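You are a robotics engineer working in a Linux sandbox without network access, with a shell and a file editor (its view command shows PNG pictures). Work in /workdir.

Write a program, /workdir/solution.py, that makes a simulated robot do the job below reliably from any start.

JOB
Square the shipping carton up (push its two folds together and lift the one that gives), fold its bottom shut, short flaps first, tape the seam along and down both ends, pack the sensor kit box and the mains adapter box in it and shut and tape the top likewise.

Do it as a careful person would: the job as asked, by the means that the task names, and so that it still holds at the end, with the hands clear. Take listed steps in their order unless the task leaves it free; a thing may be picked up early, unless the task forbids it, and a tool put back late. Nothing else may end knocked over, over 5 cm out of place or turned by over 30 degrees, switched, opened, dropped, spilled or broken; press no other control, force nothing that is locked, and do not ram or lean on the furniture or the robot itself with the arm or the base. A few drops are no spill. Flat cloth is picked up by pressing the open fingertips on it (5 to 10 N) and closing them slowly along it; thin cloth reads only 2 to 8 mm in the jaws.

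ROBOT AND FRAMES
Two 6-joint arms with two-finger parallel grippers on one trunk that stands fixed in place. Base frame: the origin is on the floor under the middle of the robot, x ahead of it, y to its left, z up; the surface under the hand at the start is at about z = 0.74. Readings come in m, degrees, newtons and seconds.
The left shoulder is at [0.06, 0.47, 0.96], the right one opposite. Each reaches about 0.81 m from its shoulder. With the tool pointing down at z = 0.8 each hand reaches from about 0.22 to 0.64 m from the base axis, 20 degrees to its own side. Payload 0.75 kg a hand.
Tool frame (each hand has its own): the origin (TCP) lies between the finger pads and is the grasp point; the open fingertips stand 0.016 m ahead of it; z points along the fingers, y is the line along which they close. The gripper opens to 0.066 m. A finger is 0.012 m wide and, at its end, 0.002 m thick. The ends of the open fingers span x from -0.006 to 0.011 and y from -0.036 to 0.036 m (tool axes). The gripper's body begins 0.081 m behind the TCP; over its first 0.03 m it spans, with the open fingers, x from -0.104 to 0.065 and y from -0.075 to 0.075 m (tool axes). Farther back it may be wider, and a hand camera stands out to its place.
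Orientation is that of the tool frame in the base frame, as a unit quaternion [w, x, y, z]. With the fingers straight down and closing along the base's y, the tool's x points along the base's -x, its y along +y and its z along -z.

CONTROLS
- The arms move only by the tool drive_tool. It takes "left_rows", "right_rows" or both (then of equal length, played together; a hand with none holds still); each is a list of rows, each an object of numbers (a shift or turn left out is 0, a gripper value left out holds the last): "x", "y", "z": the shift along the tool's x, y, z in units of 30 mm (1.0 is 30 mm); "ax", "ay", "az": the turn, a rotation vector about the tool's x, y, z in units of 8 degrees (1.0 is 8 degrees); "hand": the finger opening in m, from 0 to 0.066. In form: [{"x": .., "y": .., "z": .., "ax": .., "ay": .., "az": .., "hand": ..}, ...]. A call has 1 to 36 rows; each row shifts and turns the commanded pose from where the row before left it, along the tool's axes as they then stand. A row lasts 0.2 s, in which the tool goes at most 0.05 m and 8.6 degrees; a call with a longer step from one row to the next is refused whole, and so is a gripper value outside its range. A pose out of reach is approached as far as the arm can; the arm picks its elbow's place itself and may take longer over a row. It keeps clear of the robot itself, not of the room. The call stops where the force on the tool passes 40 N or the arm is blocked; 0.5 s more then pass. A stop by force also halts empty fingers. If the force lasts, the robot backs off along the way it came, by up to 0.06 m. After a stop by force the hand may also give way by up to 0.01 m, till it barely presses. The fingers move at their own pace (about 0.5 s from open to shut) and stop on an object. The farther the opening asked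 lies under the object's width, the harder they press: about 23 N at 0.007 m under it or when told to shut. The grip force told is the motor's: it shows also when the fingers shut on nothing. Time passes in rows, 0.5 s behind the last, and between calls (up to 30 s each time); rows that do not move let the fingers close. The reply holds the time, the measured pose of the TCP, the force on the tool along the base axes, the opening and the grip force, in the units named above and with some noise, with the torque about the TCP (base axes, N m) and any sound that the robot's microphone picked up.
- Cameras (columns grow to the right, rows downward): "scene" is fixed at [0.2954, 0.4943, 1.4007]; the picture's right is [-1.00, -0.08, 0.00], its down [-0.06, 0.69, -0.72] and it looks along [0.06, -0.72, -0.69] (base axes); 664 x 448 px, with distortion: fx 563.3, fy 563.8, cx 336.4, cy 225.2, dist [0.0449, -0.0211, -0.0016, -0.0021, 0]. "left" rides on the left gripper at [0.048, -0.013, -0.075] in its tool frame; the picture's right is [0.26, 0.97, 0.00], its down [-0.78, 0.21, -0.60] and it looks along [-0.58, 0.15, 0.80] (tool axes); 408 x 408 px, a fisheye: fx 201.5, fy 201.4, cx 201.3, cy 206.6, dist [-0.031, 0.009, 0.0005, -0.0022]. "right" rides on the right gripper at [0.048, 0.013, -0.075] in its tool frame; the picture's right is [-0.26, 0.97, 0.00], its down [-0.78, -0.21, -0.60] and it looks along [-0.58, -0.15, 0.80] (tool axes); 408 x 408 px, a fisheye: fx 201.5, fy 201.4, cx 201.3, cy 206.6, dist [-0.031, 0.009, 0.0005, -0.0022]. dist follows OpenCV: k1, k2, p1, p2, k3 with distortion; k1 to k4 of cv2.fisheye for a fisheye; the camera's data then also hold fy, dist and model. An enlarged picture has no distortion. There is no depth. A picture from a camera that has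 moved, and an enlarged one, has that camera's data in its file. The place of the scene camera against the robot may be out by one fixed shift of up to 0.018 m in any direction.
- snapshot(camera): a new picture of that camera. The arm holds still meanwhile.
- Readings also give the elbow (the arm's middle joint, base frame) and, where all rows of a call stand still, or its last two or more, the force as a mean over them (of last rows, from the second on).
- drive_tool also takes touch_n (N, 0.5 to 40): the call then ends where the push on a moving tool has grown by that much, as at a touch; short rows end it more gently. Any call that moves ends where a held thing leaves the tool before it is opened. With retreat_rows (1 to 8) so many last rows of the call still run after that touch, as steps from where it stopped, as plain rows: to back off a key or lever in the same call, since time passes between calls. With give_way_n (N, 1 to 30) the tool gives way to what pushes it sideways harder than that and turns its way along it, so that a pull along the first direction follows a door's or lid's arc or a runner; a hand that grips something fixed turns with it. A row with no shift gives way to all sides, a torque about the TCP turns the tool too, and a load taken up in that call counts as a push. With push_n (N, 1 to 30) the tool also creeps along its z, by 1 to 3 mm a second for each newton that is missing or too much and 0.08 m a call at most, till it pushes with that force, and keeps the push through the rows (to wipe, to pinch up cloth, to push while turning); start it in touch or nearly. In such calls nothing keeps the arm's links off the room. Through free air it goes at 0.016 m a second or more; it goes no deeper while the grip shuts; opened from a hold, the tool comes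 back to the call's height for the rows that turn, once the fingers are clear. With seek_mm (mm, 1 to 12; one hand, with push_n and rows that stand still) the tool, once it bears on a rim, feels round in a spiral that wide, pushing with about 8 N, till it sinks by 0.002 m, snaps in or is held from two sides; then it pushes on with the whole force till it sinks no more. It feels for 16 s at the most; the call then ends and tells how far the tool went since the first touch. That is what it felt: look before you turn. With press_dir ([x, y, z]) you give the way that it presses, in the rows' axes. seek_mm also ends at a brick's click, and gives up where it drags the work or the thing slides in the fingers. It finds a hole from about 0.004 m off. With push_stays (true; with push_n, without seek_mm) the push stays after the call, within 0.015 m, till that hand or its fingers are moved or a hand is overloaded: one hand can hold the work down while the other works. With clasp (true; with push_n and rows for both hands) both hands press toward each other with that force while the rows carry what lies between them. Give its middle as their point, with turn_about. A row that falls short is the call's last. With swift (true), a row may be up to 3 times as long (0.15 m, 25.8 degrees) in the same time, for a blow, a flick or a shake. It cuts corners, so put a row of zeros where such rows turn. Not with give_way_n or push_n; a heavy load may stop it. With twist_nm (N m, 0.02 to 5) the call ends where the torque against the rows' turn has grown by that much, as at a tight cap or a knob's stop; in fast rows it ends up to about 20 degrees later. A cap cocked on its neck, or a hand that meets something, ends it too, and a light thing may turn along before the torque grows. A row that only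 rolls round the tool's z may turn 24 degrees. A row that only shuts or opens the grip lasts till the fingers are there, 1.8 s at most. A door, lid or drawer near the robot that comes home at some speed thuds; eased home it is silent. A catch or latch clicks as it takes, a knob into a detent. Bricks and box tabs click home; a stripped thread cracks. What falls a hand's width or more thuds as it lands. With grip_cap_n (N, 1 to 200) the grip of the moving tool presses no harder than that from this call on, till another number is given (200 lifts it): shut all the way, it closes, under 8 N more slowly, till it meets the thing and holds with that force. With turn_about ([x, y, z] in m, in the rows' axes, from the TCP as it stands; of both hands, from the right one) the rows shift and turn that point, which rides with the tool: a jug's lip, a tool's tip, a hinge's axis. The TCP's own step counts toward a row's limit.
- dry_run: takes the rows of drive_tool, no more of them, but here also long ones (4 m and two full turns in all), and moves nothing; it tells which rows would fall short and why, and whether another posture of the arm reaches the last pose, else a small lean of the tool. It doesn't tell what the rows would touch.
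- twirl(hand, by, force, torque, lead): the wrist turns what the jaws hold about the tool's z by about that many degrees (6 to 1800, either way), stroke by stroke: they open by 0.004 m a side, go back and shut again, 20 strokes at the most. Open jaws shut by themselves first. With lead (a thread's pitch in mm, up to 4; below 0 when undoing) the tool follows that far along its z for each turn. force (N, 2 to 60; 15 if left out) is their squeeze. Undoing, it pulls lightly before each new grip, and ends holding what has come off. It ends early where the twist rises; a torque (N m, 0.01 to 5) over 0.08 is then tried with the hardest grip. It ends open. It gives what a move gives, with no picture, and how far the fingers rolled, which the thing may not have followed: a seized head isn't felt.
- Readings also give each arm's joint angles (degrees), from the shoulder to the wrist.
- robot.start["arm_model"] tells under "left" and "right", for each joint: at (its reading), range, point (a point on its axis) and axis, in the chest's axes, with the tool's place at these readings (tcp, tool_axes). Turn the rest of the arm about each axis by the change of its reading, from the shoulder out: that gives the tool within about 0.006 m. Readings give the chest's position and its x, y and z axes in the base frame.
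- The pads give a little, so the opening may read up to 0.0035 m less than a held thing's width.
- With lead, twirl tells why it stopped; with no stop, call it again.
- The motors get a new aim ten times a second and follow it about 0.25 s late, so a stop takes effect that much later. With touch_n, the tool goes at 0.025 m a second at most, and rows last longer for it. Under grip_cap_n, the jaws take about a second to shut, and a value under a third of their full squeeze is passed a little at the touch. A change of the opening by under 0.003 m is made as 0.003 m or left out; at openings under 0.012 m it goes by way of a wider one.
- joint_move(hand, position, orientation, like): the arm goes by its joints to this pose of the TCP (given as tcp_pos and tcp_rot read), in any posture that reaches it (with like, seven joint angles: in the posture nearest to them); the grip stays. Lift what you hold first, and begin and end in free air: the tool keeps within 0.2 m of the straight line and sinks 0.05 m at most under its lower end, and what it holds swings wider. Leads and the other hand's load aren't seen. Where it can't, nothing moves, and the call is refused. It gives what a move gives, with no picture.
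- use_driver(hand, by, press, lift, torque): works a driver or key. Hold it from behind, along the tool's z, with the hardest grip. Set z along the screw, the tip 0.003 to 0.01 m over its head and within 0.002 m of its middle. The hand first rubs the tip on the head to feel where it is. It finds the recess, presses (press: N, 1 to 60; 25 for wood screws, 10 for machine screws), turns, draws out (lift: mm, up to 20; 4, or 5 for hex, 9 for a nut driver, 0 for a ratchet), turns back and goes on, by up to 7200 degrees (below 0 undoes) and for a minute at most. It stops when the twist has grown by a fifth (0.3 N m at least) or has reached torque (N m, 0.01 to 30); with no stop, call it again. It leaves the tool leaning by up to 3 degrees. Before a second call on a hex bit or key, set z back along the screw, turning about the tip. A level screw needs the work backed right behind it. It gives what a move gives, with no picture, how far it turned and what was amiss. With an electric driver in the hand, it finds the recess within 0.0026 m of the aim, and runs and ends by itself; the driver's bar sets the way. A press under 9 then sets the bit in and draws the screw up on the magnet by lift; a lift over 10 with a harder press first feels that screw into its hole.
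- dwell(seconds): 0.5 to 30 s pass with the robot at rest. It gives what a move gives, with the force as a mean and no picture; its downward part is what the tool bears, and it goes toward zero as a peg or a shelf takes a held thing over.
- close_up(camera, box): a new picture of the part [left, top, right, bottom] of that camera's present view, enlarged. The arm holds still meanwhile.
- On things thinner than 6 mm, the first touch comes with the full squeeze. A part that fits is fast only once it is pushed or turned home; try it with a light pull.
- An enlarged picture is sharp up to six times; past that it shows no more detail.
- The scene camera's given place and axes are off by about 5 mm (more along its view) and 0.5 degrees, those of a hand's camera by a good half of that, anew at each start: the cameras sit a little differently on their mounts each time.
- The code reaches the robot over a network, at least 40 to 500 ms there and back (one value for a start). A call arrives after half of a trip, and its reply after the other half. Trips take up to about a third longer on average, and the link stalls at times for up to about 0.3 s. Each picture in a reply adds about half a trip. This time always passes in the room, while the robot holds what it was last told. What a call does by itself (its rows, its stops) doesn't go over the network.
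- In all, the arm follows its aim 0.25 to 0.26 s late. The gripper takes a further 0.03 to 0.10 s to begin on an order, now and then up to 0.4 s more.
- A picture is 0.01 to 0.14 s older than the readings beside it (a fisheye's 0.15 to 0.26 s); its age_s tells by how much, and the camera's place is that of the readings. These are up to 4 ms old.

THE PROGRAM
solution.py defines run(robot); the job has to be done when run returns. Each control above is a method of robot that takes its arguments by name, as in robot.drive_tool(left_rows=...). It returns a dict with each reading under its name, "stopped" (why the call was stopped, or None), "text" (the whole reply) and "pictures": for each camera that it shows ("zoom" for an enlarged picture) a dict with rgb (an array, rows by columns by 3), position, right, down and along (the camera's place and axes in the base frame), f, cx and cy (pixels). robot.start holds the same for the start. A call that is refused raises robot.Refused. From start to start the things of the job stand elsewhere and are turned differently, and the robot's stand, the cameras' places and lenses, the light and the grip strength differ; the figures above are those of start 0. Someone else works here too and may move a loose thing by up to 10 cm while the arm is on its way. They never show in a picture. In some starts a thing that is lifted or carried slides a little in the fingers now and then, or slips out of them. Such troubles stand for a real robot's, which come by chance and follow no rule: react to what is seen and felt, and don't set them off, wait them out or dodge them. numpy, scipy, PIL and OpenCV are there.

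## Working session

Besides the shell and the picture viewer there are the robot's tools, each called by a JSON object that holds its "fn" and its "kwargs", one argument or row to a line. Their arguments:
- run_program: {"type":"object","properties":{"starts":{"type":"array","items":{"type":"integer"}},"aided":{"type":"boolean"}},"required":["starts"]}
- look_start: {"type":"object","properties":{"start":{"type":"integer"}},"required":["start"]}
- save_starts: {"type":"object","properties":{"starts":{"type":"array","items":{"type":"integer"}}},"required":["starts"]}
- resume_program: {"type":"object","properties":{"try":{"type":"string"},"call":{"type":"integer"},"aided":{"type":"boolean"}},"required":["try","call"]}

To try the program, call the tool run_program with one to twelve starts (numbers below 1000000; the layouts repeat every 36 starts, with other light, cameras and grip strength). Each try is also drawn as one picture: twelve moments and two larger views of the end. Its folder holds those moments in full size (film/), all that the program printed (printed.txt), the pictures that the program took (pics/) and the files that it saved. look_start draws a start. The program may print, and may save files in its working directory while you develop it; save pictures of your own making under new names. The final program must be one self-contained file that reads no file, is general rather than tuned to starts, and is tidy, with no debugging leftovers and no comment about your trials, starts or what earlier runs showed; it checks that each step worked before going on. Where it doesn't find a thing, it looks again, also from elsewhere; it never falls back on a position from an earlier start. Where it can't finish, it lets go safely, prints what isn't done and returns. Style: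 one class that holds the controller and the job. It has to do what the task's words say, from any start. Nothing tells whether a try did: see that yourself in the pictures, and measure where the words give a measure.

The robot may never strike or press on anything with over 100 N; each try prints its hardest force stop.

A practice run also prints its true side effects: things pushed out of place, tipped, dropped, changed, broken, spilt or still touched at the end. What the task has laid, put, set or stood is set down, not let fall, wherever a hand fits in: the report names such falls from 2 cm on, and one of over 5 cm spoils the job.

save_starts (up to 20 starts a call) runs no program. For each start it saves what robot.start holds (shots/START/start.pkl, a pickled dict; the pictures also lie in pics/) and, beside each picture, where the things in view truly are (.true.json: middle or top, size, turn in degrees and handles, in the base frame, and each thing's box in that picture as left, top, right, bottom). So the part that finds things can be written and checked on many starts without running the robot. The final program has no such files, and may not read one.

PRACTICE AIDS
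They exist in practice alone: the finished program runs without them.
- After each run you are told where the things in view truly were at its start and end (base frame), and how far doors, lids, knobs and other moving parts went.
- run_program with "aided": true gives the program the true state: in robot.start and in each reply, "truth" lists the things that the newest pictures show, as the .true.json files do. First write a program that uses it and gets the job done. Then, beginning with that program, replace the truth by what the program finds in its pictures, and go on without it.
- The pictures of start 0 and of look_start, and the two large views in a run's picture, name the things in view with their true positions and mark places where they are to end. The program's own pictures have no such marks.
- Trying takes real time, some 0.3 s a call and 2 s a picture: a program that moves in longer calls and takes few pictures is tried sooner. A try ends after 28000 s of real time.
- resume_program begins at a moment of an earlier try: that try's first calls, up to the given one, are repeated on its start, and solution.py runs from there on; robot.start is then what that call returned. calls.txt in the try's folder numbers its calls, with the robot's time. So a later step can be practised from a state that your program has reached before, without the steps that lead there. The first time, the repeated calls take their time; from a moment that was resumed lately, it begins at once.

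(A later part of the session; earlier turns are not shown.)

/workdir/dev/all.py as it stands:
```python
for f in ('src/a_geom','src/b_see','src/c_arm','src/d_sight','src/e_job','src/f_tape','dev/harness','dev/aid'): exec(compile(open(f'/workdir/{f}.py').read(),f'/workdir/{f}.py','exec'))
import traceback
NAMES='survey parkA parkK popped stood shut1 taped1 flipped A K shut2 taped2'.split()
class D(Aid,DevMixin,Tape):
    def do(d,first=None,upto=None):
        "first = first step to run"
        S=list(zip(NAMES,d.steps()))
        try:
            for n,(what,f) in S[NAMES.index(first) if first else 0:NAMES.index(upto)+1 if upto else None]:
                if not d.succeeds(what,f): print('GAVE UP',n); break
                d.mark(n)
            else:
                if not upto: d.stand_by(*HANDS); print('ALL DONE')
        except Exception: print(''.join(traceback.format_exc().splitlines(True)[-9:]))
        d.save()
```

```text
== MARK popped call 121 t=204.1 real=219
[135] inv true 384 -3 93 5 0 0 0 0 | guess 6 3 -3 | fit -10 3 0 -0 -1 2 6 -2 [0.66 0.42]
== MARK stood call 135 t=244.4 real=274
[153] inv true 384 -6 92 3 106 107 -1 -1 | guess -10 7 2 | fit -3 7 1 0 -1 -2 3 -2 [0.66 0.62]
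== MARK short call 153 t=271.3 real=306
[170] inv true 466 -24 82 2 96 96 -1 29 | guess -85 25 10 | fit -2 4 -1 -1 9 12 5 -26 [44.    0.56]
Could not fold its bottom shut: a long flap doesn't stay in.
   at call 170 299.0 ['shut_bottom', 'require']
[174] inv true 466 -24 82 2 96 96 -1 29 | guess -2 4 -1 | fit 4 5 -1 0 -1 16 5 -18 [0.63 0.63]
[189] inv true 388 -4 91 3 92 92 -1 29 | guess 2 4 -1 | fit 1 5 0 -0 -3 18 1 -3 [0.69 0.33]
[206] inv true 491 -16 90 3 92 92 -1 34 | guess -101 17 1 | fit -30 10 1 1 -1 17 6 -6 [12.    0.53]
Could not fold its bottom shut: a long flap doesn't stay in.
   at call 206 361.6 ['shut_bottom', 'require']
[210] inv true 491 -16 90 3 92 92 -1 34 | guess -30 10 1 | fit -10 7 -0 -0 -2 13 13 -6 [0.56 0.56]
[226] inv true 404 -5 91 2 92 92 -1 34 | guess -15 5 -1 | fit -0 6 0 0 -3 18 4 -2 [0.68 0.34]
[243] inv true 473 -12 87 3 92 92 -1 31 | guess -68 13 4 | fit 2 5 -1 -1 -3 17 4 -3 [12.    0.57]
Could not fold its bottom shut: a long flap doesn't stay in.
   at call 243 417.8 ['shut_bottom', 'require']
[247] inv true 473 -12 87 3 92 92 -1 31 | guess 2 5 -1 | fit 4 7 -1 -1 -2 20 4 -3 [0.58 0.58]
[261] inv true 390 -5 91 2 92 92 -1 31 | guess 0 5 -1 | fit 1 6 1 0 -3 23 3 -3 [0.69 0.33]
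[277] inv true 492 -22 78 3 91 91 -1 37 | guess -101 23 13 | fit 5 7 -1 -0 -4 24 5 -5 [44.    0.55]
Could not fold its bottom shut: a long flap doesn't stay in.
   at call 277 471.8 ['shut_bottom', 'require']
[281] inv true 492 -22 78 3 91 91 -1 37 | guess 5 7 -1 | fit 8 4 -1 0 -2 15 4 -2 [0.64 0.64]
[296] inv true 384 -3 91 3 91 91 -1 37 | guess 6 3 -1 | fit 1 7 0 -0 -3 20 3 -2 [0.65 0.36]
[312] inv true 482 -19 74 2 91 91 -1 38 | guess -96 23 17 | fit -24 13 3 1 -2 17 9 -5 [150.     0.53]
Could not fold its bottom shut: a long flap doesn't stay in.
   at call 312 530.9 ['shut_bottom', 'require']
[316] inv true 482 -19 74 2 91 91 -1 38 | guess -24 13 3 | fit 1 5 -0 1 -1 16 5 -2 [0.67 0.67]
GAVE UP shut1

start 12: the program ran to its end; ended at 721 s after 402 calls; force stops 1, the hardest at 59 N; side effects: pk node is still touched; pk adapter is still touched; picture: runs/094_start12/film.png
truly, at the start (base frame, m): shipping carton middle [0.373, -0.101, 0.742], turned -76.0 degrees; sensor kit box middle [0.672, 0.113, 0.76], turned 12.0 degrees; shipping carton inside top [0.33, -0.111, 0.818], turned -76.0 degrees; mains adapter box middle [0.447, 0.099, 0.76], turned 166.0 degrees; shipping carton back wall middle [0.409, -0.246, 0.751], turned to 178.0 degrees (shut 90.0, open 0.0); shipping carton back bottom flap middle [0.323, -0.268, 0.751], turned to 0.0 degrees (shut 90.0, open 0.0); shipping carton right wall middle [0.416, -0.276, 0.744], turned to 2.0 degrees (shut 90.0, open 0.0); shipping carton right bottom flap middle [0.334, -0.296, 0.744], turned to -0.0 degrees (shut 90.0, open 0.0); shipping carton front bottom flap middle [0.287, -0.122, 0.742], turned to 0.0 degrees (shut 90.0, open 0.0); shipping carton back top flap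 middle [0.495, -0.225, 0.751], turned to 0.0 degrees (shut 90.0, open 0.0); shipping carton left wall middle [0.366, -0.072, 0.748], turned to 2.0 degrees (shut 90.0, open 0.0); shipping carton left bottom flap middle [0.283, -0.092, 0.748], turned to 0.0 degrees (shut 90.0, open 0.0); shipping carton right top flap middle [0.499, -0.255, 0.744], turned to -0.0 degrees (shut 90.0, open 0.0); shipping carton front top flap middle [0.459, -0.08, 0.742], turned to 0.0 degrees (shut 90.0, open 0.0); shipping carton left top flap middle [0.448, -0.051, 0.748], turned to 0.0 degrees (shut 90.0, open 0.0); blue patch lead middle [0.313, 0.272, 0.743]
truly, at the end (base frame, m): shipping carton middle [0.356, -0.183, 0.866], turned -46.0 degrees; sensor kit box middle [0.092, -0.023, 0.853], turned -30.0 degrees; mains adapter box middle [0.103, 0.08, 0.853], turned 150.0 degrees; shipping carton left bottom flap middle [0.365, -0.084, 0.912], turned to 92.1 degrees (shut 90.0, open 0.0); shipping carton front bottom flap middle [0.376, -0.164, 0.943], turned to 46.6 degrees (shut 90.0, open 0.0); shipping carton left wall middle [0.34, -0.055, 0.866], turned to 87.4 degrees (shut 90.0, open 0.0); shipping carton back bottom flap middle [0.451, -0.101, 0.943], turned to 48.2 degrees (shut 90.0, open 0.0); shipping carton back wall middle [0.471, -0.081, 0.866], turned to 92.6 degrees (shut 90.0, open 0.0); shipping carton right bottom flap middle [0.462, -0.181, 0.912], turned to 91.8 degrees (shut 90.0, open 0.0); shipping carton left top flap middle [0.34, -0.055, 0.782], turned to 0.0 degrees (shut 90.0, open 0.0); shipping carton right wall middle [0.487, -0.209, 0.866], turned to 87.4 degrees (shut 90.0, open 0.0); shipping carton front top flap middle [0.355, -0.183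, 0.778], turned to -0.8 degrees (shut 90.0, open 0.0); red tape gun middle [0.476, -0.395, 0.789], turned 90.0 degrees; shipping carton right top flap middle [0.487, -0.209, 0.782], turned to 0.0 degrees (shut 90.0, open 0.0); blue patch plug middle [0.422, 0.24, 0.746], turned -94.0 degrees; blue patch lead middle [0.313, 0.272, 0.743]
truly, parts that move: shipping carton back wall turns from 90 (shut) to 0 (open) degrees: 178 at the start, 50.4 to 178 on the way, 92.6 at the end; shipping carton back bottom flap turns from 90 (shut) to 0 (open) degrees: 0 at the start, -1.5 to 90.4 on the way, 48.2 at the end; shipping carton right wall turns from 90 (shut) to 0 (open) degrees: 2 at the start, 2 to 129.6 on the way, 87.4 at the end; shipping carton right bottom flap turns from 90 (shut) to 0 (open) degrees: -0 at the start, -0 to 172 on the way, 91.8 at the end; shipping carton front bottom flap turns from 90 (shut) to 0 (open) degrees: 0 at the start, -1.5 to 90.4 on the way, 46.6 at the end; shipping carton back top flap turns from 90 (shut) to 0 (open) degrees: 0 at the start, -2.3 to 4.4 on the way, 1 at the end; shipping carton left wall turns from 90 (shut) to 0 (open) degrees: 2 at the start, 2 to 129.6 on the way, 87.4 at the end; shipping carton left bottom flap turns from 90 (shut) to 0 (open) degrees: 0 at the start, 0 to 172 on the way, 92.1 at the end
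[0.71 0.71]
   station [  0.39   -0.155 127.   ] 3.5
   station [  0.415  -0.155 127.   ] 3.5
   station [  0.39   -0.175 127.   ] 3.6
   station [  0.365  -0.175 127.   ] 3.6
   station [  0.415  -0.155 132.   ] 7.0
   station [  0.415  -0.135 132.   ] 8
[242] inv true 414 -132 134 2 92 92 47 48 | guess 2 -3 -2 | fit -2 -2 -0 0 -2 0 2 -2 [0.7  0.65]
== MARK carried call 242 t=458.9 real=467
   recheck tape gun [  0.4777  -0.3705 -78.4978] 0.25
   recheck tape gun [ 0.5362 -0.5107 80.9673] 0.18
   tape g err [ 0. -1.] -24.8
Could not tape its bottom: the grip on the tape gun missed.
   at call 282 522.0 ['tape', 'take_gun']
[289] inv true 414 -132 134 2 92 92 47 48 | guess -2 -2 -0 | fit -2 -2 -0 1 -5 -1 2 -2 [0.71 0.71]
   station [  0.39   -0.155 127.   ] 3.5
   station [  0.415  -0.155 127.   ] 3.5
   station [  0.39   -0.175 127.   ] 3.6
   station [  0.365  -0.175 127.   ] 3.6
   station [  0.415  -0.155 132.   ] 7.0
   station [  0.415  -0.135 132.   ] 8
== MARK carried call 289 t=534.6 real=535
   recheck tape gun [ 0.5216 -0.5062 78.0695] 0.2
   tape g err [ 1. -1.] -14.3
Could not tape its bottom: the grip on the tape gun missed.
   at call 315 578.0 ['tape', 'take_gun']
[322] inv true 414 -132 134 2 92 92 47 48 | guess -2 -2 -0 | fit -3 -2 -0 1 -2 -4 2 -2 [0.69 0.71]
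   station [  0.39   -0.155 127.   ] 3.5
   station [  0.415  -0.155 127.   ] 3.5
   station [  0.39   -0.175 127.   ] 3.6
   station [  0.365  -0.175 127.   ] 3.6
   station [  0.415  -0.155 132.   ] 7.0
   station [  0.415  -0.135 132.   ] 8
== MARK carried call 322 t=590.3 real=584
   recheck tape gun [ 0.5297 -0.504  91.0201] 0.29
   recheck tape gun [ 0.5137 -0.4814 88.4956] 0.25
   tape g err [-0. -1.] -15.4
Could not tape its bottom: the grip on the tape gun missed.
   at call 362 653.9 ['tape', 'take_gun']
[369] inv true 414 -132 134 2 92 92 47 48 | guess -3 -2 -0 | fit -2 -2 -0 1 -3 -1 2 -2 [0.72 0.72]
   station [  0.39   -0.155 127.   ] 3.5
   station [  0.415  -0.155 127.   ] 3.5
   station [  0.39   -0.175 127.   ] 3.6
   station [  0.365  -0.175 127.   ] 3.6
   station [  0.415  -0.155 132.   ] 7.0
   station [  0.415  -0.135 132.   ] 8
== MARK carried call 369 t=666.1 real=649
   recheck tape gun [ 0.5083 -0.5032 86.5668] 0.24
   tape g err [ 3. -0.] -14.0
Could not tape its bottom: the grip on the tape gun missed.
   at call 395 708.6 ['tape', 'take_gun']
[402] inv true 414 -132 134 2 92 92 47 48 | guess -2 -2 -0 | fit -2 -2 -0 1 -3 -2 2 -2 [0.72 0.72]
GAVE UP taped1

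start 17: the program ran to its end; ended at 99 s after 67 calls; force stops 0; side effects: none; picture: runs/094_start17/film.png
truly, at the start (base frame, m): shipping carton middle [0.428, -0.208, 0.742], turned -80.0 degrees; sensor kit box middle [0.572, 0.004, 0.76], turned -118.0 degrees; shipping carton inside top [0.384, -0.216, 0.818], turned -80.0 degrees; mains adapter box middle [0.315, 0.05, 0.76], turned 147.0 degrees; shipping carton back wall middle [0.455, -0.356, 0.751], turned to 178.0 degrees (shut 90.0, open 0.0); shipping carton back bottom flap middle [0.368, -0.372, 0.751], turned to 0.0 degrees (shut 90.0, open 0.0); shipping carton right wall middle [0.46, -0.385, 0.744], turned to 2.0 degrees (shut 90.0, open 0.0); shipping carton back top flap middle [0.542, -0.34, 0.751], turned to 0.0 degrees (shut 90.0, open 0.0); shipping carton right bottom flap middle [0.377, -0.4, 0.744], turned to -0.0 degrees (shut 90.0, open 0.0); shipping carton left wall middle [0.423, -0.178, 0.748], turned to 2.0 degrees (shut 90.0, open 0.0); shipping carton front bottom flap middle [0.341, -0.224, 0.742], turned to 0.0 degrees (shut 90.0, open 0.0); shipping carton right top flap middle [0.544, -0.37, 0.744], turned to -0.0 degrees (shut 90.0, open 0.0); shipping carton left bottom flap middle [0.339, -0.194, 0.748], turned to 0.0 degrees (shut 90.0, open 0.0); blue patch plug middle [0.422, 0.148, 0.746], turned -90.0 degrees; shipping carton front top flap middle [0.515, -0.192, 0.742], turned to 0.0 degrees (shut 90.0, open 0.0); shipping carton left top flap middle [0.506, -0.163, 0.748], turned to 0.0 degrees (shut 90.0, open 0.0)
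truly, at the end (base frame, m): shipping carton middle [0.428, -0.208, 0.742], turned -80.0 degrees; sensor kit box middle [0.572, 0.004, 0.76], turned -118.0 degrees; shipping carton inside top [0.384, -0.216, 0.818], turned -80.0 degrees; mains adapter box middle [0.315, 0.05, 0.76], turned 147.0 degrees; blue patch plug middle [0.422, 0.148, 0.746], turned -90.0 degrees; blue patch plug middle [0.422, 0.196, 0.746], turned -90.0 degrees; blue patch lead middle [0.313, 0.172, 0.743]; shipping carton back bottom flap middle [0.368, -0.372, 0.751], turned to 0.0 degrees (shut 90.0, open 0.0); black patch plug middle [0.422, 0.252, 0.746], turned -90.0 degrees; shipping carton right bottom flap middle [0.377, -0.4, 0.744], turned to -0.0 degrees (shut 90.0, open 0.0); black patch lead middle [0.313, 0.276, 0.743]; black patch plug middle [0.422, 0.3, 0.746], turned -90.0 degrees; shipping carton back wall middle [0.455, -0.356, 0.751], turned to 178.0 degrees (shut 90.0, open 0.0); shipping carton front bottom flap middle [0.341, -0.224, 0.742], turned to 0.0 degrees (shut 90.0, open 0.0); shipping carton right wall middle [0.46, -0.385, 0.744], turned to 2.0 degrees (shut 90.0, open 0.0); shipping carton left bottom flap middle [0.339, -0.194, 0.748], turned to 0.0 degrees (shut 90.0, open 0.0)
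truly, parts that move: shipping carton back wall turns from 90 (shut) to 0 (open) degrees: 178 at the start, 178 to 178 on the way, 178 at the end; shipping carton back bottom flap turns from 90 (shut) to 0 (open) degrees: 0 at the start, 0 to 0 on the way, 0 at the end; shipping carton right wall turns from 90 (shut) to 0 (open) degrees: 2 at the start, 2 to 2 on the way, 2 at the end; shipping carton back top flap turns from 90 (shut) to 0 (open) degrees: 0 at the start, 0 to 0 on the way, 0 at the end; shipping carton right bottom flap turns from 90 (shut) to 0 (open) degrees: -0 at the start, -0 to -0 on the way, -0 at the end; shipping carton left wall turns from 90 (shut) to 0 (open) degrees: 2 at the start, 2 to 2 on the way, 2 at the end; shipping carton front bottom flap turns from 90 (shut) to 0 (open) degrees: 0 at the start, 0 to 0 on the way, 0 at the end; shipping carton right top flap turns from 90 (shut) to 0 (open) degrees: -0 at the start, -0 to -0 on the way, -0 at the end
Could not look over the table: no hand can reach.
   at call 15 21.0 ['survey', 'watch', 'approach']
Could not look over the table: no hand can reach.
   at call 28 40.5 ['survey', 'watch', 'approach']
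Could not look over the table: no hand can reach.
   at call 41 60.3 ['survey', 'watch', 'approach']
Could not look over the table: no hand can reach.
   at call 54 79.7 ['survey', 'watch', 'approach']
Could not look over the table: no hand can reach.
   at call 67 99.1 ['survey', 'watch', 'approach']
GAVE UP survey

start 24: the program ran to its end; ended at 93 s after 58 calls; force stops 0; side effects: pk adapter is still touched; picture: runs/094_start24/film.png
truly, at the start (base frame, m): shipping carton middle [0.386, -0.093, 0.742], turned 10.0 degrees; sensor kit box middle [0.558, 0.184, 0.76], turned -6.0 degrees; shipping carton inside top [0.393, -0.137, 0.818], turned 10.0 degrees; mains adapter box middle [0.344, 0.107, 0.76], turned -163.0 degrees; shipping carton left wall middle [0.356, -0.098, 0.748], turned to 2.0 degrees (shut 90.0, open 0.0); shipping carton left bottom flap middle [0.37, -0.181, 0.748], turned to 0.0 degrees (shut 90.0, open 0.0); shipping carton front bottom flap middle [0.401, -0.18, 0.742], turned to 0.0 degrees (shut 90.0, open 0.0); shipping carton left top flap middle [0.342, -0.014, 0.748], turned to 0.0 degrees (shut 90.0, open 0.0); blue patch plug middle [0.422, 0.248, 0.746], turned -90.0 degrees; blue patch lead middle [0.313, 0.272, 0.743]; shipping carton front top flap middle [0.371, -0.005, 0.742], turned to 0.0 degrees (shut 90.0, open 0.0); blue patch plug middle [0.422, 0.296, 0.746], turned -90.0 degrees; red tape gun middle [0.438, -0.33, 0.769], turned 15.0 degrees; shipping carton back top flap middle [0.519, 0.02, 0.751], turned to 0.0 degrees (shut 90.0, open 0.0); shipping carton back wall middle [0.534, -0.068, 0.751], turned to 178.0 degrees (shut 90.0, open 0.0); shipping carton back bottom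 flap middle [0.548, -0.155, 0.751], turned to 0.0 degrees (shut 90.0, open 0.0)
truly, at the end (base frame, m): shipping carton middle [0.386, -0.093, 0.742], turned 10.0 degrees; sensor kit box middle [0.505, 0.139, 0.76], turned -5.0 degrees; shipping carton inside top [0.393, -0.137, 0.818], turned 10.0 degrees; blue patch plug middle [0.422, 0.248, 0.746], turned -90.0 degrees; blue patch plug middle [0.422, 0.296, 0.746], turned -90.0 degrees; blue patch lead middle [0.313, 0.272, 0.743]; shipping carton front top flap middle [0.371, -0.005, 0.742], turned to 0.0 degrees (shut 90.0, open 0.0); shipping carton left top flap middle [0.342, -0.014, 0.748], turned to 0.0 degrees (shut 90.0, open 0.0); shipping carton back top flap middle [0.519, 0.02, 0.751], turned to 0.0 degrees (shut 90.0, open 0.0); red tape gun middle [0.438, -0.33, 0.769], turned 15.0 degrees; shipping carton right top flap middle [0.549, 0.021, 0.744], turned to -0.0 degrees (shut 90.0, open 0.0); black patch plug middle [0.422, 0.352, 0.746], turned -90.0 degrees; shipping carton left bottom flap middle [0.37, -0.181, 0.748], turned to 0.0 degrees (shut 90.0, open 0.0); black patch lead middle [0.313, 0.376, 0.743]; shipping carton left wall middle [0.356, -0.098, 0.748], turned to 2.0 degrees (shut 90.0, open 0.0); shipping carton back wall middle [0.534, -0.068, 0.751], turned to 178.0 degrees (shut 90.0, open 0.0)
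truly, parts that move: shipping carton left wall turns from 90 (shut) to 0 (open) degrees: 2 at the start, 2 to 2 on the way, 2 at the end; shipping carton left bottom flap turns from 90 (shut) to 0 (open) degrees: 0 at the start, 0 to 0 on the way, 0 at the end; shipping carton front bottom flap turns from 90 (shut) to 0 (open) degrees: 0 at the start, 0 to 0 on the way, 0 at the end; shipping carton left top flap turns from 90 (shut) to 0 (open) degrees: 0 at the start, 0 to 0 on the way, 0 at the end; shipping carton front top flap turns from 90 (shut) to 0 (open) degrees: 0 at the start, 0 to 0 on the way, 0 at the end; shipping carton back top flap turns from 90 (shut) to 0 (open) degrees: 0 at the start, 0 to 0 on the way, 0 at the end; shipping carton back wall turns from 90 (shut) to 0 (open) degrees: 178 at the start, 178 to 178 on the way, 178 at the end; shipping carton back bottom flap turns from 90 (shut) to 0 (open) degrees: 0 at the start, 0 to 0 on the way, 0 at the end
== MARK survey call 22 t=34.6 real=41
   recheck mains adapter box [ 0.3371  0.105  16.7263] 0.85
   mains  err [-7. -2.] -0.3
== MARK parkA call 43 t=68.5 real=75
Could not set the sensor kit box aside: no hand can reach.
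   at call 52 84.7 ['park', 'draw_nearer', 'approach']
Could not set the sensor kit box aside: no hand can reach.
   at call 55 89.2 ['park', 'draw_nearer', 'approach']
Could not set the sensor kit box aside: no hand can reach.
   at call 58 93.0 ['park', 'draw_nearer', 'approach']
Could not set the sensor kit box aside: no hand can reach.
   at call 58 93.0 ['park', 'draw_nearer', 'approach']
Could not set the sensor kit box aside: no hand can reach.
   at call 58 93.0 ['park', 'draw_nearer', 'approach']
GAVE UP parkK

start 30: the program ran to its end; ended at 1209 s after 665 calls; force stops 0; side effects: none; picture: runs/094_start30/film.png
truly, at the start (base frame, m): sensor kit box middle [0.49, 0.166, 0.76], turned -52.0 degrees; shipping carton inside top [0.447, -0.065, 0.818], turned -114.0 degrees; mains adapter box middle [0.309, 0.117, 0.76], turned 68.0 degrees; shipping carton back bottom flap middle [0.346, -0.184, 0.751], turned to 0.0 degrees (shut 90.0, open 0.0); blue patch lead middle [0.313, 0.272, 0.743]; blue patch plug middle [0.422, 0.248, 0.746], turned -90.0 degrees; shipping carton right bottom flap middle [0.337, -0.213, 0.744], turned to -0.0 degrees (shut 90.0, open 0.0); shipping carton back wall middle [0.427, -0.22, 0.751], turned to 178.0 degrees (shut 90.0, open 0.0); shipping carton front bottom flap middle [0.407, -0.047, 0.742], turned to 0.0 degrees (shut 90.0, open 0.0); blue patch plug middle [0.422, 0.296, 0.746], turned -90.0 degrees; shipping carton left bottom flap middle [0.423, -0.021, 0.748], turned to 0.0 degrees (shut 90.0, open 0.0); shipping carton right wall middle [0.415, -0.248, 0.744], turned to 2.0 degrees (shut 90.0, open 0.0); shipping carton left wall middle [0.5, -0.056, 0.748], turned to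 2.0 degrees (shut 90.0, open 0.0); black patch plug middle [0.422, 0.352, 0.746], turned -90.0 degrees; black patch lead middle [0.313, 0.376, 0.743]; shipping carton back top flap middle [0.508, -0.256, 0.751], turned to 0.0 degrees (shut 90.0, open 0.0)
truly, at the end (base frame, m): shipping carton left top flap middle [0.355, -0.099, 0.836], turned to 94.0 degrees (shut 90.0, open 0.0); shipping carton right top flap middle [0.433, -0.212, 0.839], turned to 90.0 degrees (shut 90.0, open 0.0); shipping carton left wall middle [0.332, -0.069, 0.792], turned to 87.5 degrees (shut 90.0, open 0.0); shipping carton back top flap middle [0.364, -0.18, 0.843], turned to 90.0 degrees (shut 90.0, open 0.0); shipping carton front top flap middle [0.424, -0.13, 0.843], turned to 90.3 degrees (shut 90.0, open 0.0); shipping carton right wall middle [0.456, -0.242, 0.792], turned to 87.5 degrees (shut 90.0, open 0.0); shipping carton back wall middle [0.333, -0.203, 0.792], turned to 92.5 degrees (shut 90.0, open 0.0); red tape gun middle [0.499, -0.487, 0.769], turned 73.0 degrees; blue patch lead middle [0.313, 0.273, 0.743]; blue patch plug middle [0.422, 0.243, 0.746], turned -91.0 degrees
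truly, parts that move: shipping carton back bottom flap turns from 90 (shut) to 0 (open) degrees: 0 at the start, -1.5 to 90.5 on the way, 90 at the end; shipping carton right bottom flap turns from 90 (shut) to 0 (open) degrees: -0 at the start, -0 to 172 on the way, 89.7 at the end; shipping carton back wall turns from 90 (shut) to 0 (open) degrees: 178 at the start, 55 to 178 on the way, 92.5 at the end; shipping carton front bottom flap turns from 90 (shut) to 0 (open) degrees: 0 at the start, -1.5 to 90.5 on the way, 90 at the end; shipping carton left bottom flap turns from 90 (shut) to 0 (open) degrees: 0 at the start, 0 to 172 on the way, 89.7 at the end; shipping carton right wall turns from 90 (shut) to 0 (open) degrees: 2 at the start, 2 to 125 on the way, 87.5 at the end; shipping carton left wall turns from 90 (shut) to 0 (open) degrees: 2 at the start, 2 to 125 on the way, 87.5 at the end; shipping carton back top flap turns from 90 (shut) to 0 (open) degrees: 0 at the start, -55.1 to 90.8 on the way, 90 at the end
2. -0. -0.] 0
[611] roll 0.1213 0.047 58 0 true [125.   6.  34.] read [112.   6.  40.] F [-8.  9. -4.] carton [-3. -0. -0.] 0
[613] roll 0.1213 0.035 62 0 true [126.   4.  21.] read [112.   4.  28.] F [-9.  7. -3.] carton [-3. -0. -0.] 0
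[615] roll 0.1213 0.016 62 0 true [125.   3.   1.] read [112.   4.  10.] F [ 6. -1. -2.] carton [-3. -0. -0.] 0
== MARK laid call 615 t=1107.8 real=1278
  !![616] heard: snap, rip
[617] roll 0.1213 0.007 62 0 true [125.   3.  -8.] read [112.   4.   1.] F [ 4. -0. -2.] carton [-3. -0. -0.] 0
[619] roll 0.1213 0.008 52 0 true [125.   6.  -9.] read [110.   6.  -2.] F [12. -8. -5.] carton [-3. -1. -0.] 0
  !![620] heard: snap
[621] roll 0.1213 0.009 44 0 true [124.   7.  -4.] read [109.   8.   1.] F [12. -7. -5.] carton [-3. -1. -0.] 0
[623] roll 0.1213 0.009 37 0 true [126.   5.   0.] read [112.   6.   3.] F [ 9. -7. -3.] carton [-3. -1. -0.] 0
[625] roll 0.155 0.014 38 0 true [181.  10.   4.] read [163.   9.   8.] F [-9.  7. -6.] carton [-3. -1. -0.] 0
[627] roll 0.15 0.09 25 0 true [175.   7.  80.] read [158.   8.  80.] F [ 4. -3. -5.] carton [-3. -1. -0.] 0
[630] roll -0.08 0.11 0 0 true [-59.  -1. 114.] read [-73.   2. 111.] F [ 2.  7. -7.] carton [-4.  0. -0.] 0
  !![633] stopped in row 6 (right hand): the held thing left the tool; the commanded pose is now the measured one
Could not tape its top: stopped in row 6 (right hand): the held thing left the tool; the commanded pose is now the measured one.
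   at call 633 1145.4 ['tape', 'return_gun', 'approach', 'swing', 'play']
[653] upr true 394 -156 126 -2 94 90 90 90 | guess -2 3 0 | fit -1 -1 0 0 -17 -0 -2 -5 [150.    0.5]
   station [  0.39   -0.155 127.   ] 8
== MARK carried call 653 t=1175.1 real=1370
Could not tape its top: no hand can reach.
   at call 653 1175.1 ['tape', 'take_gun', 'approach']
[657] upr true 394 -156 126 -2 94 90 90 90 | guess -1 -1 0 | fit -1 -1 -0 0 -16 4 -2 -19 [150.     0.52]
   station [  0.39   -0.155 127.   ] 8
== MARK carried call 657 t=1191.2 real=1394
Could not tape its top: no hand can reach.
   at call 657 1191.2 ['tape', 'take_gun', 'approach']
[661] upr true 394 -156 126 -2 94 90 90 90 | guess -1 -1 -0 | fit -1 -2 0 0 -14 7 -1 -19 [0.54 0.53]
   station [  0.39   -0.155 127.   ] 8
== MARK carried call 661 t=1206.8 real=1405
Could not tape its top: no hand can reach.
   at call 661 1206.8 ['tape', 'take_gun', 'approach']
[665] upr true 394 -156 126 -2 94 90 90 90 | guess -1 -2 0 | fit -1 -1 -0 0 -13 5 -2 -19 [0.53 0.53]
GAVE UP taped2
```

```bash
cd /workdir && python - <<'E'
s=open('dev/all.py').read()
if 'log.txt' not in s:
    s="import builtins\ndef print(*a,**k):\n    with open('log.txt','a') as f: builtins.print(*a,file=f,**k)\n"+s
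    open('dev/all.py','w').write(s)
E
cat tmp/t1.py; head -5 runs/094_start1/printed.txt; grep -v "roll \|station" runs/094_start1/printed.txt | cut -c1-170
```

```text
import pickle,glob
exec(open('/workdir/dev/all.py').read())
class F: start=pickle.load(open('/workdir/shots/0/start.pkl','rb'))
def load(run,name):
    d=D(F); M=pickle.load(open(glob.glob(f'/workdir/runs/{run}*/marks.pkl')[0],'rb')); t=[k for k in M if M[k]['_name']==name][-1]; d.__dict__.update(pickle.loads(M[t]['d'])); return d
== MARK survey call 22 t=34.7 real=38
   recheck mains adapter box [0.3447 0.044  2.3786] 0.95
   mains  err [11. -3.] 0.4
== MARK parkA call 41 t=67.6 real=68
   recheck sensor kit box [  0.5812   0.0525 149.7501] 0.82
== MARK survey call 22 t=34.7 real=38
   recheck mains adapter box [0.3447 0.044  2.3786] 0.95
   mains  err [11. -3.] 0.4
== MARK parkA call 41 t=67.6 real=68
   recheck sensor kit box [  0.5812   0.0525 149.7501] 0.82
   sensor err [ 4. -3.] 0.8
== MARK parkK call 62 t=101.9 real=103
   recheck flat carton [   0.3746   -0.2001 -114.0404] 0.62
   flat c err [ 6. -3.] 1.0 [ 0.3746 -0.2001] -114
   recheck flat carton [  0.3977  -0.0305 -90.3484] 0.63
   flat c err [ 5. -2.] 1.2 [ 0.3977 -0.0305] -90
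== MARK lined call 74 t=129.2 real=131
[105] lyi true 385 -16 89 15 0 0 0 0 | guess 13 15 1 | fit 4 -9 -0 1 -2 0 1 -1 [0.65]
== MARK popped call 105 t=177.3 real=194
[120] inv true 378 5 89 0 0 0 0 0 | guess 13 -5 1 | fit 6 -13 -2 -1 -1 5 2 -4 [0.61 0.36]
== MARK stood call 120 t=220.0 real=248
[138] inv true 379 -6 88 3 104 105 -1 -1 | guess 4 -2 -1 | fit 2 -6 0 -0 -1 -2 2 -2 [0.67 0.61]
== MARK short call 138 t=245.8 real=279
[156] inv true 374 -11 78 2 91 92 47 46 | guess 7 -2 10 | fit 6 -8 -0 -1 6 11 -4 -2 [0.67 0.51]
== MARK shut1 call 156 t=275.5 real=309
[171] inv true 387 -148 125 2 91 92 47 46 | guess 3 -7 2 | fit 8 -4 1 -0 6 12 -3 -1 [0.66 0.33]
== MARK carried call 171 t=301.5 real=334
   recheck tape gun [ 0.407  -0.4992 22.0447] 0.92
   tape g err [14. -3.] 0.0
   in hand [ 2.3067  0.2462  1.2987 -0.2274 12.5381 -0.1507] 0.83
== MARK laid call 228 t=384.9 real=460
  !![233] heard: snap
[255] inv true 387 -148 126 2 91 92 90 90 | guess 8 -5 0 | fit 7 -6 1 -1 6 9 4 -6 [0.54 0.52]
   tape [0.52 0.55 0.55 0.55 0.54 0.57 0.56 0.6  0.56 0.6  0.57 0.35 0.49 0.5 ]
== MARK taped1 call 255 t=440.1 real=531
[271] inv true 371 39 83 3 91 92 90 90 | guess 19 -39 7 | fit 7 -6 -0 -0 1 9 12 1 [8.   0.58]
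[285] inv true 384 3 91 3 91 92 90 90 | guess 6 -3 -1 | fit 8 -5 -0 -0 1 6 16 -18 [0.64 0.3 ]
[300] upr true 376 1 87 -2 -0 0 1 -1 | guess 14 -1 3 | fit 6 -3 -0 1 1 0 1 -4 [0.69 0.58]
== MARK flipped call 300 t=530.5 real=622
[315] upr true 377 2 87 -2 -0 0 -25 -27 | guess 5 -4 -1 | fit 6 -3 1 0 -2 0 0 -2 [0.73 0.66]
   recheck mains adapter box [ 0.0906  0.0802 30.9712] 0.98
   mains  err [ 4. -6.] 1.0
   recheck mains adapter box [  0.3887  -0.0631 178.1462] 0.65
[340] upr true 378 2 88 -2 -0 0 -25 -27 | guess 5 -3 1 | fit 3 -0 -0 1 0 -1 0 -1 [0.73 0.73]
== MARK A call 340 t=595.4 real=680
   recheck sensor kit box [  0.0897  -0.0168 120.7102] 0.91
   sensor err [ 3. -6.] 0.7
   recheck sensor kit box [  0.387   -0.0031 177.8435] 0.77
[366] upr true 378 2 88 -2 -0 0 -25 -27 | guess 3 -0 -0 | fit 5 0 0 0 0 -0 -1 -0 [0.73 0.73]
== MARK K call 366 t=634.8 real=713
[394] upr true 376 -3 86 -2 93 89 50 -27 | guess 7 4 2 | fit 2 -3 0 0 -0 0 -2 0 [0.72 0.58 0.6 ]
== MARK near call 394 t=684.3 real=769
[415] upr true 369 -4 85 -2 93 89 53 46 | guess 9 -2 1 | fit 9 5 1 1 -1 8 -6 -0 [0.63 0.56]
== MARK shut2 call 415 t=721.9 real=809
  !![416] stopped in row 25 (left hand): the force on the tool passed its limit at 40 N (the readings are from after the stop); the commanded pose is now the measured one
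Could not tape its top: stopped in row 25 (left hand): the force on the tool passed its limit at 40 N.
   at call 416 728.7 ['tape', 'carry', 'clasp', 'approach', 'swing', 'play']
[424] upr true 369 -4 85 -2 93 89 53 46 | guess 9 5 1 | fit 6 -2 1 1 -0 8 -3 0 [0.69 0.69]
[438] upr true 388 -147 125 -2 93 89 53 46 | guess 2 -8 2 | fit 4 -1 1 0 -2 -0 -1 -1 [0.71 0.24]
== MARK carried call 438 t=770.1 real=856
   recheck tape gun [ 0.4072 -0.5002 20.8823] 0.93
   tape g err [13. -3.] -0.1
   in hand [-1.1875  0.0799 -1.1383 -0.2595  4.9315 -0.0994] 0.86
  !![465] heard: snap, rip, rip
== MARK laid call 493 t=848.9 real=976
  !![502] heard: snap
[520] upr true 390 -147 125 -2 93 90 90 90 | guess 3 -1 1 | fit -2 -3 2 -1 -3 3 1 3 [0.55 0.47]
   tape [ 0.44  0.52  0.54  0.56  0.55  0.59  0.57  0.57  0.61  0.54  0.56  0.58  0.17 -0.02]
Could not tape its top: the tape doesn't lie right.
   at call 520 907.2 ['tape', 'require']
[524] upr true 390 -147 125 -2 93 90 90 90 | guess -2 -3 2 | fit 2 -2 1 0 -4 3 1 5 [0.6 0.6]
== MARK carried call 524 t=909.1 real=1059
   recheck tape gun [ 0.407  -0.5024 20.1313] 0.93
   tape g err [13. -3.] 0.1
   in hand [ 0.3218  0.2701  1.4234 -0.1073 12.6787 -0.201 ] 0.86
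  !![550] heard: rip, snap, rip, rip
== MARK laid call 578 t=998.3 real=1188
  !![583] heard: snap
[605] upr true 392 -151 125 -2 93 90 90 90 | guess -0 2 1 | fit -2 -1 1 -1 -4 -0 2 6 [0.57 0.58]
   tape [0.47 0.52 0.54 0.6  0.56 0.59 0.55 0.57 0.55 0.55 0.52 0.56 0.37 0.01]
Could not tape its top: the tape doesn't lie right.
   at call 605 1058.0 ['tape', 'require']
[609] upr true 392 -151 125 -2 93 90 90 90 | guess -2 -1 1 | fit 3 -3 1 1 -6 -0 2 -3 [0.53 0.53]
== MARK carried call 609 t=1060.0 real=1258
   recheck tape gun [ 0.4066 -0.5046 19.8178] 0.93
   tape g err [15. -2.] -0.2
   in hand [ 4.4487  0.1446  3.1358 -0.266  11.2724 -0.1484] 0.83
  !![640] heard: rip, snap, rip, rip
== MARK laid call 668 t=1146.9 real=1365
  !![673] heard: snap
[696] upr true 394 -154 126 -2 93 90 90 90 | guess 1 -0 0 | fit -1 -1 1 1 -2 -1 1 1 [0.59 0.53]
   tape [0.52 0.57 0.58 0.58 0.57 0.59 0.58 0.56 0.55 0.57 0.54 0.57 0.36 0.  ]
Could not tape its top: the tape doesn't lie right.
   at call 696 1208.4 ['tape', 'require']
[700] upr true 394 -154 126 -2 93 90 90 90 | guess -1 -1 1 | fit 3 -3 1 0 -3 -1 1 -3 [0.56 0.56]
== MARK carried call 700 t=1210.3 real=1439
   recheck tape gun [ 0.4095 -0.5033 19.3656] 0.9
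   tape g err [15. -1.] 0.4
   in hand [ 1.8326  0.2751  2.0393 -0.2185 12.356  -0.0843] 0.84
  !![730] heard: rip, snap, rip, rip
== MARK laid call 758 t=1296.0 real=1548
  !![763] heard: snap
[785] upr true 396 -156 126 -2 93 90 90 90 | guess 1 -1 1 | fit -2 2 1 2 -3 0 1 -1 [0.54 0.55]
   tape [ 0.51  0.53  0.55  0.6   0.59  0.61  0.57  0.57  0.57  0.55  0.57  0.58  0.44 -0.01]
Could not tape its top: the tape doesn't lie right.
   at call 785 1354.5 ['tape', 'require']
[789] upr true 396 -156 126 -2 93 90 90 90 | guess -2 2 1 | fit 5 -3 1 0 -4 -0 -0 -4 [0.6 0.6]
GAVE UP taped2
```

```bash
cd /workdir && ls runs/094_start1/ runs/094_start1/film; grep -n "roll \|heard" runs/094_start1/printed.txt | sed -n 1,62p | cut -c1-150
```

```text
runs/094_start1/:
calls.txt
film
film.png
marks.pkl
pics
printed.txt
solution.py
views.pkl

runs/094_start1/film:
00_0s.png
01_838s.png
02_987s.png
03_1111s.png
04_1140s.png
05_1153s.png
06_1258s.png
07_1266s.png
08_1287s.png
09_1296s.png
10_1302s.png
11_1356s.png
27:[193] roll -0.16 -0.012 -20 0 true [-163.    8.  -25.] read [-161.   10.  -25.] F [ 4.  7. -6.] carton [8. 5. 1.] -1
28:[197] roll -0.135 -0.012 -20 0 true [-139.   -3.  -12.] read [-136.   -1.  -12.] F [-5. -6. -4.] carton [8. 5. 1.] -1
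29:[199] roll -0.1213 -0.012 -20 0 true [-124.   -1.  -13.] read [-118.    1.  -11.] F [-7. -6. -3.] carton [8. 5. 1.] -1
30:[201] roll -0.1213 0.05 -20 0 true [-123.   -1.   49.] read [-117.    2.   51.] F [-4.  0. -8.] carton [8. 5. 1.] -1
31:[203] roll -0.1213 0.069 -20 0 true [-119.   -2.   70.] read [-113.    0.   72.] F [ 1.  0. -9.] carton [8. 5. 1.] -1
32:[205] roll -0.105 0.07 -15 0 true [-101.   -2.   70.] read [-96.   0.  72.] F [-4. -7. -1.] carton [8. 5. 1.] -1
33:[207] roll -0.095 0.0648 -10 0 true [-89.  -1.  69.] read [-88.   1.  69.] F [-2. -4.  4.] carton [8. 5. 1.] -1
34:[209] roll -0.06 0.0648 0 0 true [-51.   3.  69.] read [-52.   4.  69.] F [-3. -4.  7.] carton [8. 5. 1.] -1
35:[211] roll -0.02 0.0648 15 0 true [-11.   4.  69.] read [-13.   3.  69.] F [-3.  3.  4.] carton [8. 5. 1.] -1
36:[216] roll 0.07 0.0648 28 0 true [74.  5. 68.] read [74.  2. 68.] F [-5.  4.  3.] carton [8. 5. 1.] -1
37:[218] roll 0.097 0.0648 38 0 true [94.  6. 69.] read [99.  2. 65.] F [-6.  5.  1.] carton [8. 5. 1.] -1
38:[220] roll 0.111 0.065 46 0 true [126.  11.  54.] read [121.   7.  58.] F [-7.  6. -8.] carton [8. 5. 1.] -1
39:[222] roll 0.1218 0.054 53 0 true [126.  11.  41.] read [122.   6.  43.] F [-10.   9.  -6.] carton [8. 5. 1.] -1
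40:[224] roll 0.1213 0.047 58 0 true [125.  11.  30.] read [114.   5.  40.] F [-7.  9. -6.] carton [8. 5. 1.] -1
41:[226] roll 0.1213 0.035 62 0 true [125.   9.  14.] read [113.   4.  28.] F [-6.  7. -6.] carton [8. 5. 1.] -1
42:[228] roll 0.1213 0.016 62 0 true [126.   8.  -7.] read [113.   3.   8.] F [10. -4. -2.] carton [8. 5. 1.] -1
44:[230] roll 0.1213 0.007 62 0 true [125.   9. -16.] read [113.   4.  -2.] F [-6.  6. -5.] carton [8. 5. 1.] -1
45:[232] roll 0.1213 0.008 52 0 true [126.   9. -15.] read [110.   6.  -1.] F [12. -7. -4.] carton [8. 5. 1.] -1
46:  !![233] heard: snap
47:[234] roll 0.1213 0.009 44 0 true [125.   8.  -9.] read [109.   6.   2.] F [11. -8. -3.] carton [8. 5. 1.] -1
48:[236] roll 0.1213 0.009 37 0 true [133.   8.  -6.] read [115.   6.   4.] F [10. -7. -2.] carton [8. 5. 1.] -1
49:[238] roll 0.155 0.014 38 0 true [178.  10.  -1.] read [161.   8.   8.] F [-9.  6. -7.] carton [8. 5. 1.] -1
50:[240] roll 0.15 0.09 25 0 true [175.  10.  76.] read [157.   9.  81.] F [ 2. -1. -6.] carton [8. 5. 1.] -1
51:[243] roll -0.08 0.11 0 0 true [-66.   1. 112.] read [-76.   4. 110.] F [ 1.  5. -8.] carton [8. 5. 1.] -1
85:[457] roll -0.16 -0.012 -20 0 true [-160.   12.  -23.] read [-163.   10.  -25.] F [ 3.  6. -4.] carton [ 3.  3. -0.] -1
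86:[462] roll -0.135 -0.012 -20 0 true [-134.    2.  -10.] read [-136.   -1.  -12.] F [-4. -5. -5.] carton [ 3.  3. -0.] -1
87:[464] roll -0.1213 -0.012 -20 0 true [-124.    3.  -11.] read [-120.   -0.   -9.] F [-9. -5. -5.] carton [ 3.  3. -0.] -1
88:  !![465] heard: snap, rip, rip
89:[466] roll -0.1213 0.05 -20 0 true [-124.    1.   47.] read [-115.    1.   52.] F [-4.  1. -8.] carton [ 3.  3. -0.] -1
90:[468] roll -0.1213 0.069 -20 0 true [-112.    2.   71.] read [-111.    1.   73.] F [-0.  0. -8.] carton [ 3.  3. -0.] -1
91:[470] roll -0.105 0.07 -15 0 true [-95.   1.  70.] read [-93.   1.  72.] F [-5. -6. -3.] carton [ 3.  3. -0.] -1
92:[472] roll -0.095 0.0648 -10 0 true [-83.   4.  69.] read [-86.   4.  68.] F [-3. -4.  4.] carton [ 3.  3. -0.] -1
93:[474] roll -0.06 0.0648 0 0 true [-43.   6.  69.] read [-50.   6.  68.] F [-2. -5.  6.] carton [ 3.  3. -0.] -1
94:[476] roll -0.02 0.0648 15 0 true [-14.   7.  69.] read [-22.   5.  69.] F [-6.  3.  8.] carton [ 3.  3. -0.] -1
95:[481] roll 0.07 0.0648 28 0 true [69. 15. 68.] read [72.  6. 65.] F [-4.  3.  5.] carton [ 3.  2. -0.] -1
96:[483] roll 0.097 0.0648 38 0 true [91. 16. 68.] read [97.  9. 61.] F [-6.  3.  3.] carton [ 3.  2. -0.] -1
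97:[485] roll 0.111 0.065 46 0 true [127.  26.  49.] read [117.  16.  51.] F [-4.  3. -4.] carton [ 3.  2. -0.] -1
98:[487] roll 0.1218 0.054 53 0 true [129.  22.  36.] read [118.  14.  40.] F [-7.  5. -4.] carton [ 3.  2. -0.] -1
99:[489] roll 0.1213 0.047 58 0 true [124.  22.  28.] read [108.  14.  38.] F [-4.  6. -4.] carton [ 2.  2. -0.] -1
100:[491] roll 0.1213 0.035 62 0 true [125.  21.  14.] read [108.  13.  26.] F [-4.  5. -3.] carton [ 2.  2. -0.] -1
101:[493] roll 0.1213 0.016 62 0 true [123.  19.  -2.] read [108.  13.   9.] F [ 5. -0. -1.] carton [ 2.  2. -0.] -1
103:[495] roll 0.1213 0.007 62 0 true [125.  19. -14.] read [108.  12.  -2.] F [ 4.  1. -2.] carton [ 2.  2. -0.] -1
104:[497] roll 0.1213 0.008 52 0 true [123.  18. -15.] read [105.  14.  -4.] F [11. -5. -6.] carton [ 2.  2. -0.] -1
105:[499] roll 0.1213 0.009 44 0 true [122.  15. -10.] read [103.  15.  -0.] F [ 9. -6. -4.] carton [ 2.  2. -0.] -1
106:[501] roll 0.1213 0.009 37 0 true [130.  16.  -7.] read [110.  14.   1.] F [ 8. -5. -4.] carton [ 2.  2. -0.] -1
107:  !![502] heard: snap
108:[503] roll 0.155 0.014 38 0 true [177.  18.  -5.] read [156.  17.   4.] F [-7.  6. -5.] carton [ 2.  2. -0.] -1
109:[505] roll 0.15 0.09 25 0 true [179.  17.  72.] read [156.  16.  76.] F [ 5. -4. -5.] carton [ 2.  2. -0.] -1
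110:[508] roll -0.08 0.11 0 0 true [-59.   4. 110.] read [-72.   8. 108.] F [ 1.  6. -6.] carton [ 2.  2. -0.] -1
121:[543] roll -0.16 -0.012 -20 0 true [-159.   16.  -24.] read [-163.   10.  -25.] F [ 4.  6. -5.] carton [ 0.  1. -0.] -1
122:[547] roll -0.135 -0.012 -20 0 true [-130.    2.  -11.] read [-135.   -1.  -13.] F [-4. -6. -5.] carton [ 0.  1. -0.] -1
123:[549] roll -0.1213 -0.012 -20 0 true [-124.    3.  -15.] read [-123.   -0.  -12.] F [-9. -6. -5.] carton [ 0.  1. -0.] -1
124:  !![550] heard: rip, snap, rip, rip
125:[551] roll -0.1213 0.05 -20 0 true [-125.    5.   46.] read [-118.    2.   51.] F [-4.  1. -9.] carton [ 0.  1. -0.] -1
126:[553] roll -0.1213 0.069 -20 0 true [-114.    6.   68.] read [-115.    1.   70.] F [-1. -0. -8.] carton [ 0.  1. -0.] -1
127:[555] roll -0.105 0.07 -15 0 true [-94.   2.  70.] read [-95.   1.  71.] F [-4. -6. -4.] carton [ 0.  1. -0.] -1
128:[557] roll -0.095 0.0648 -10 0 true [-81.   6.  70.] read [-88.   3.  68.] F [-3. -5.  3.] carton [-0.  1. -0.] -1
129:[559] roll -0.06 0.0648 0 0 true [-44.   8.  69.] read [-53.   4.  68.] F [-2. -4.  5.] carton [-0.  1. -0.] -1
130:[561] roll -0.02 0.0648 15 0 true [-10.   7.  69.] read [-21.   2.  68.] F [-5.  5.  7.] carton [-0.  1. -0.] -1
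131:[566] roll 0.07 0.0648 28 0 true [72. 10. 69.] read [70.  3. 66.] F [-5.  4.  6.] carton [-0.  1. -0.] -1
132:[568] roll 0.097 0.0648 38 0 true [97. 11. 68.] read [95.  4. 64.] F [-5.  4.  4.] carton [-0.  1. -0.] -1
133:[570] roll 0.111 0.065 46 0 true [129.  27.  50.] read [117.  12.  51.] F [-8.  6. -6.] carton [-0.  1. -0.] -1
```

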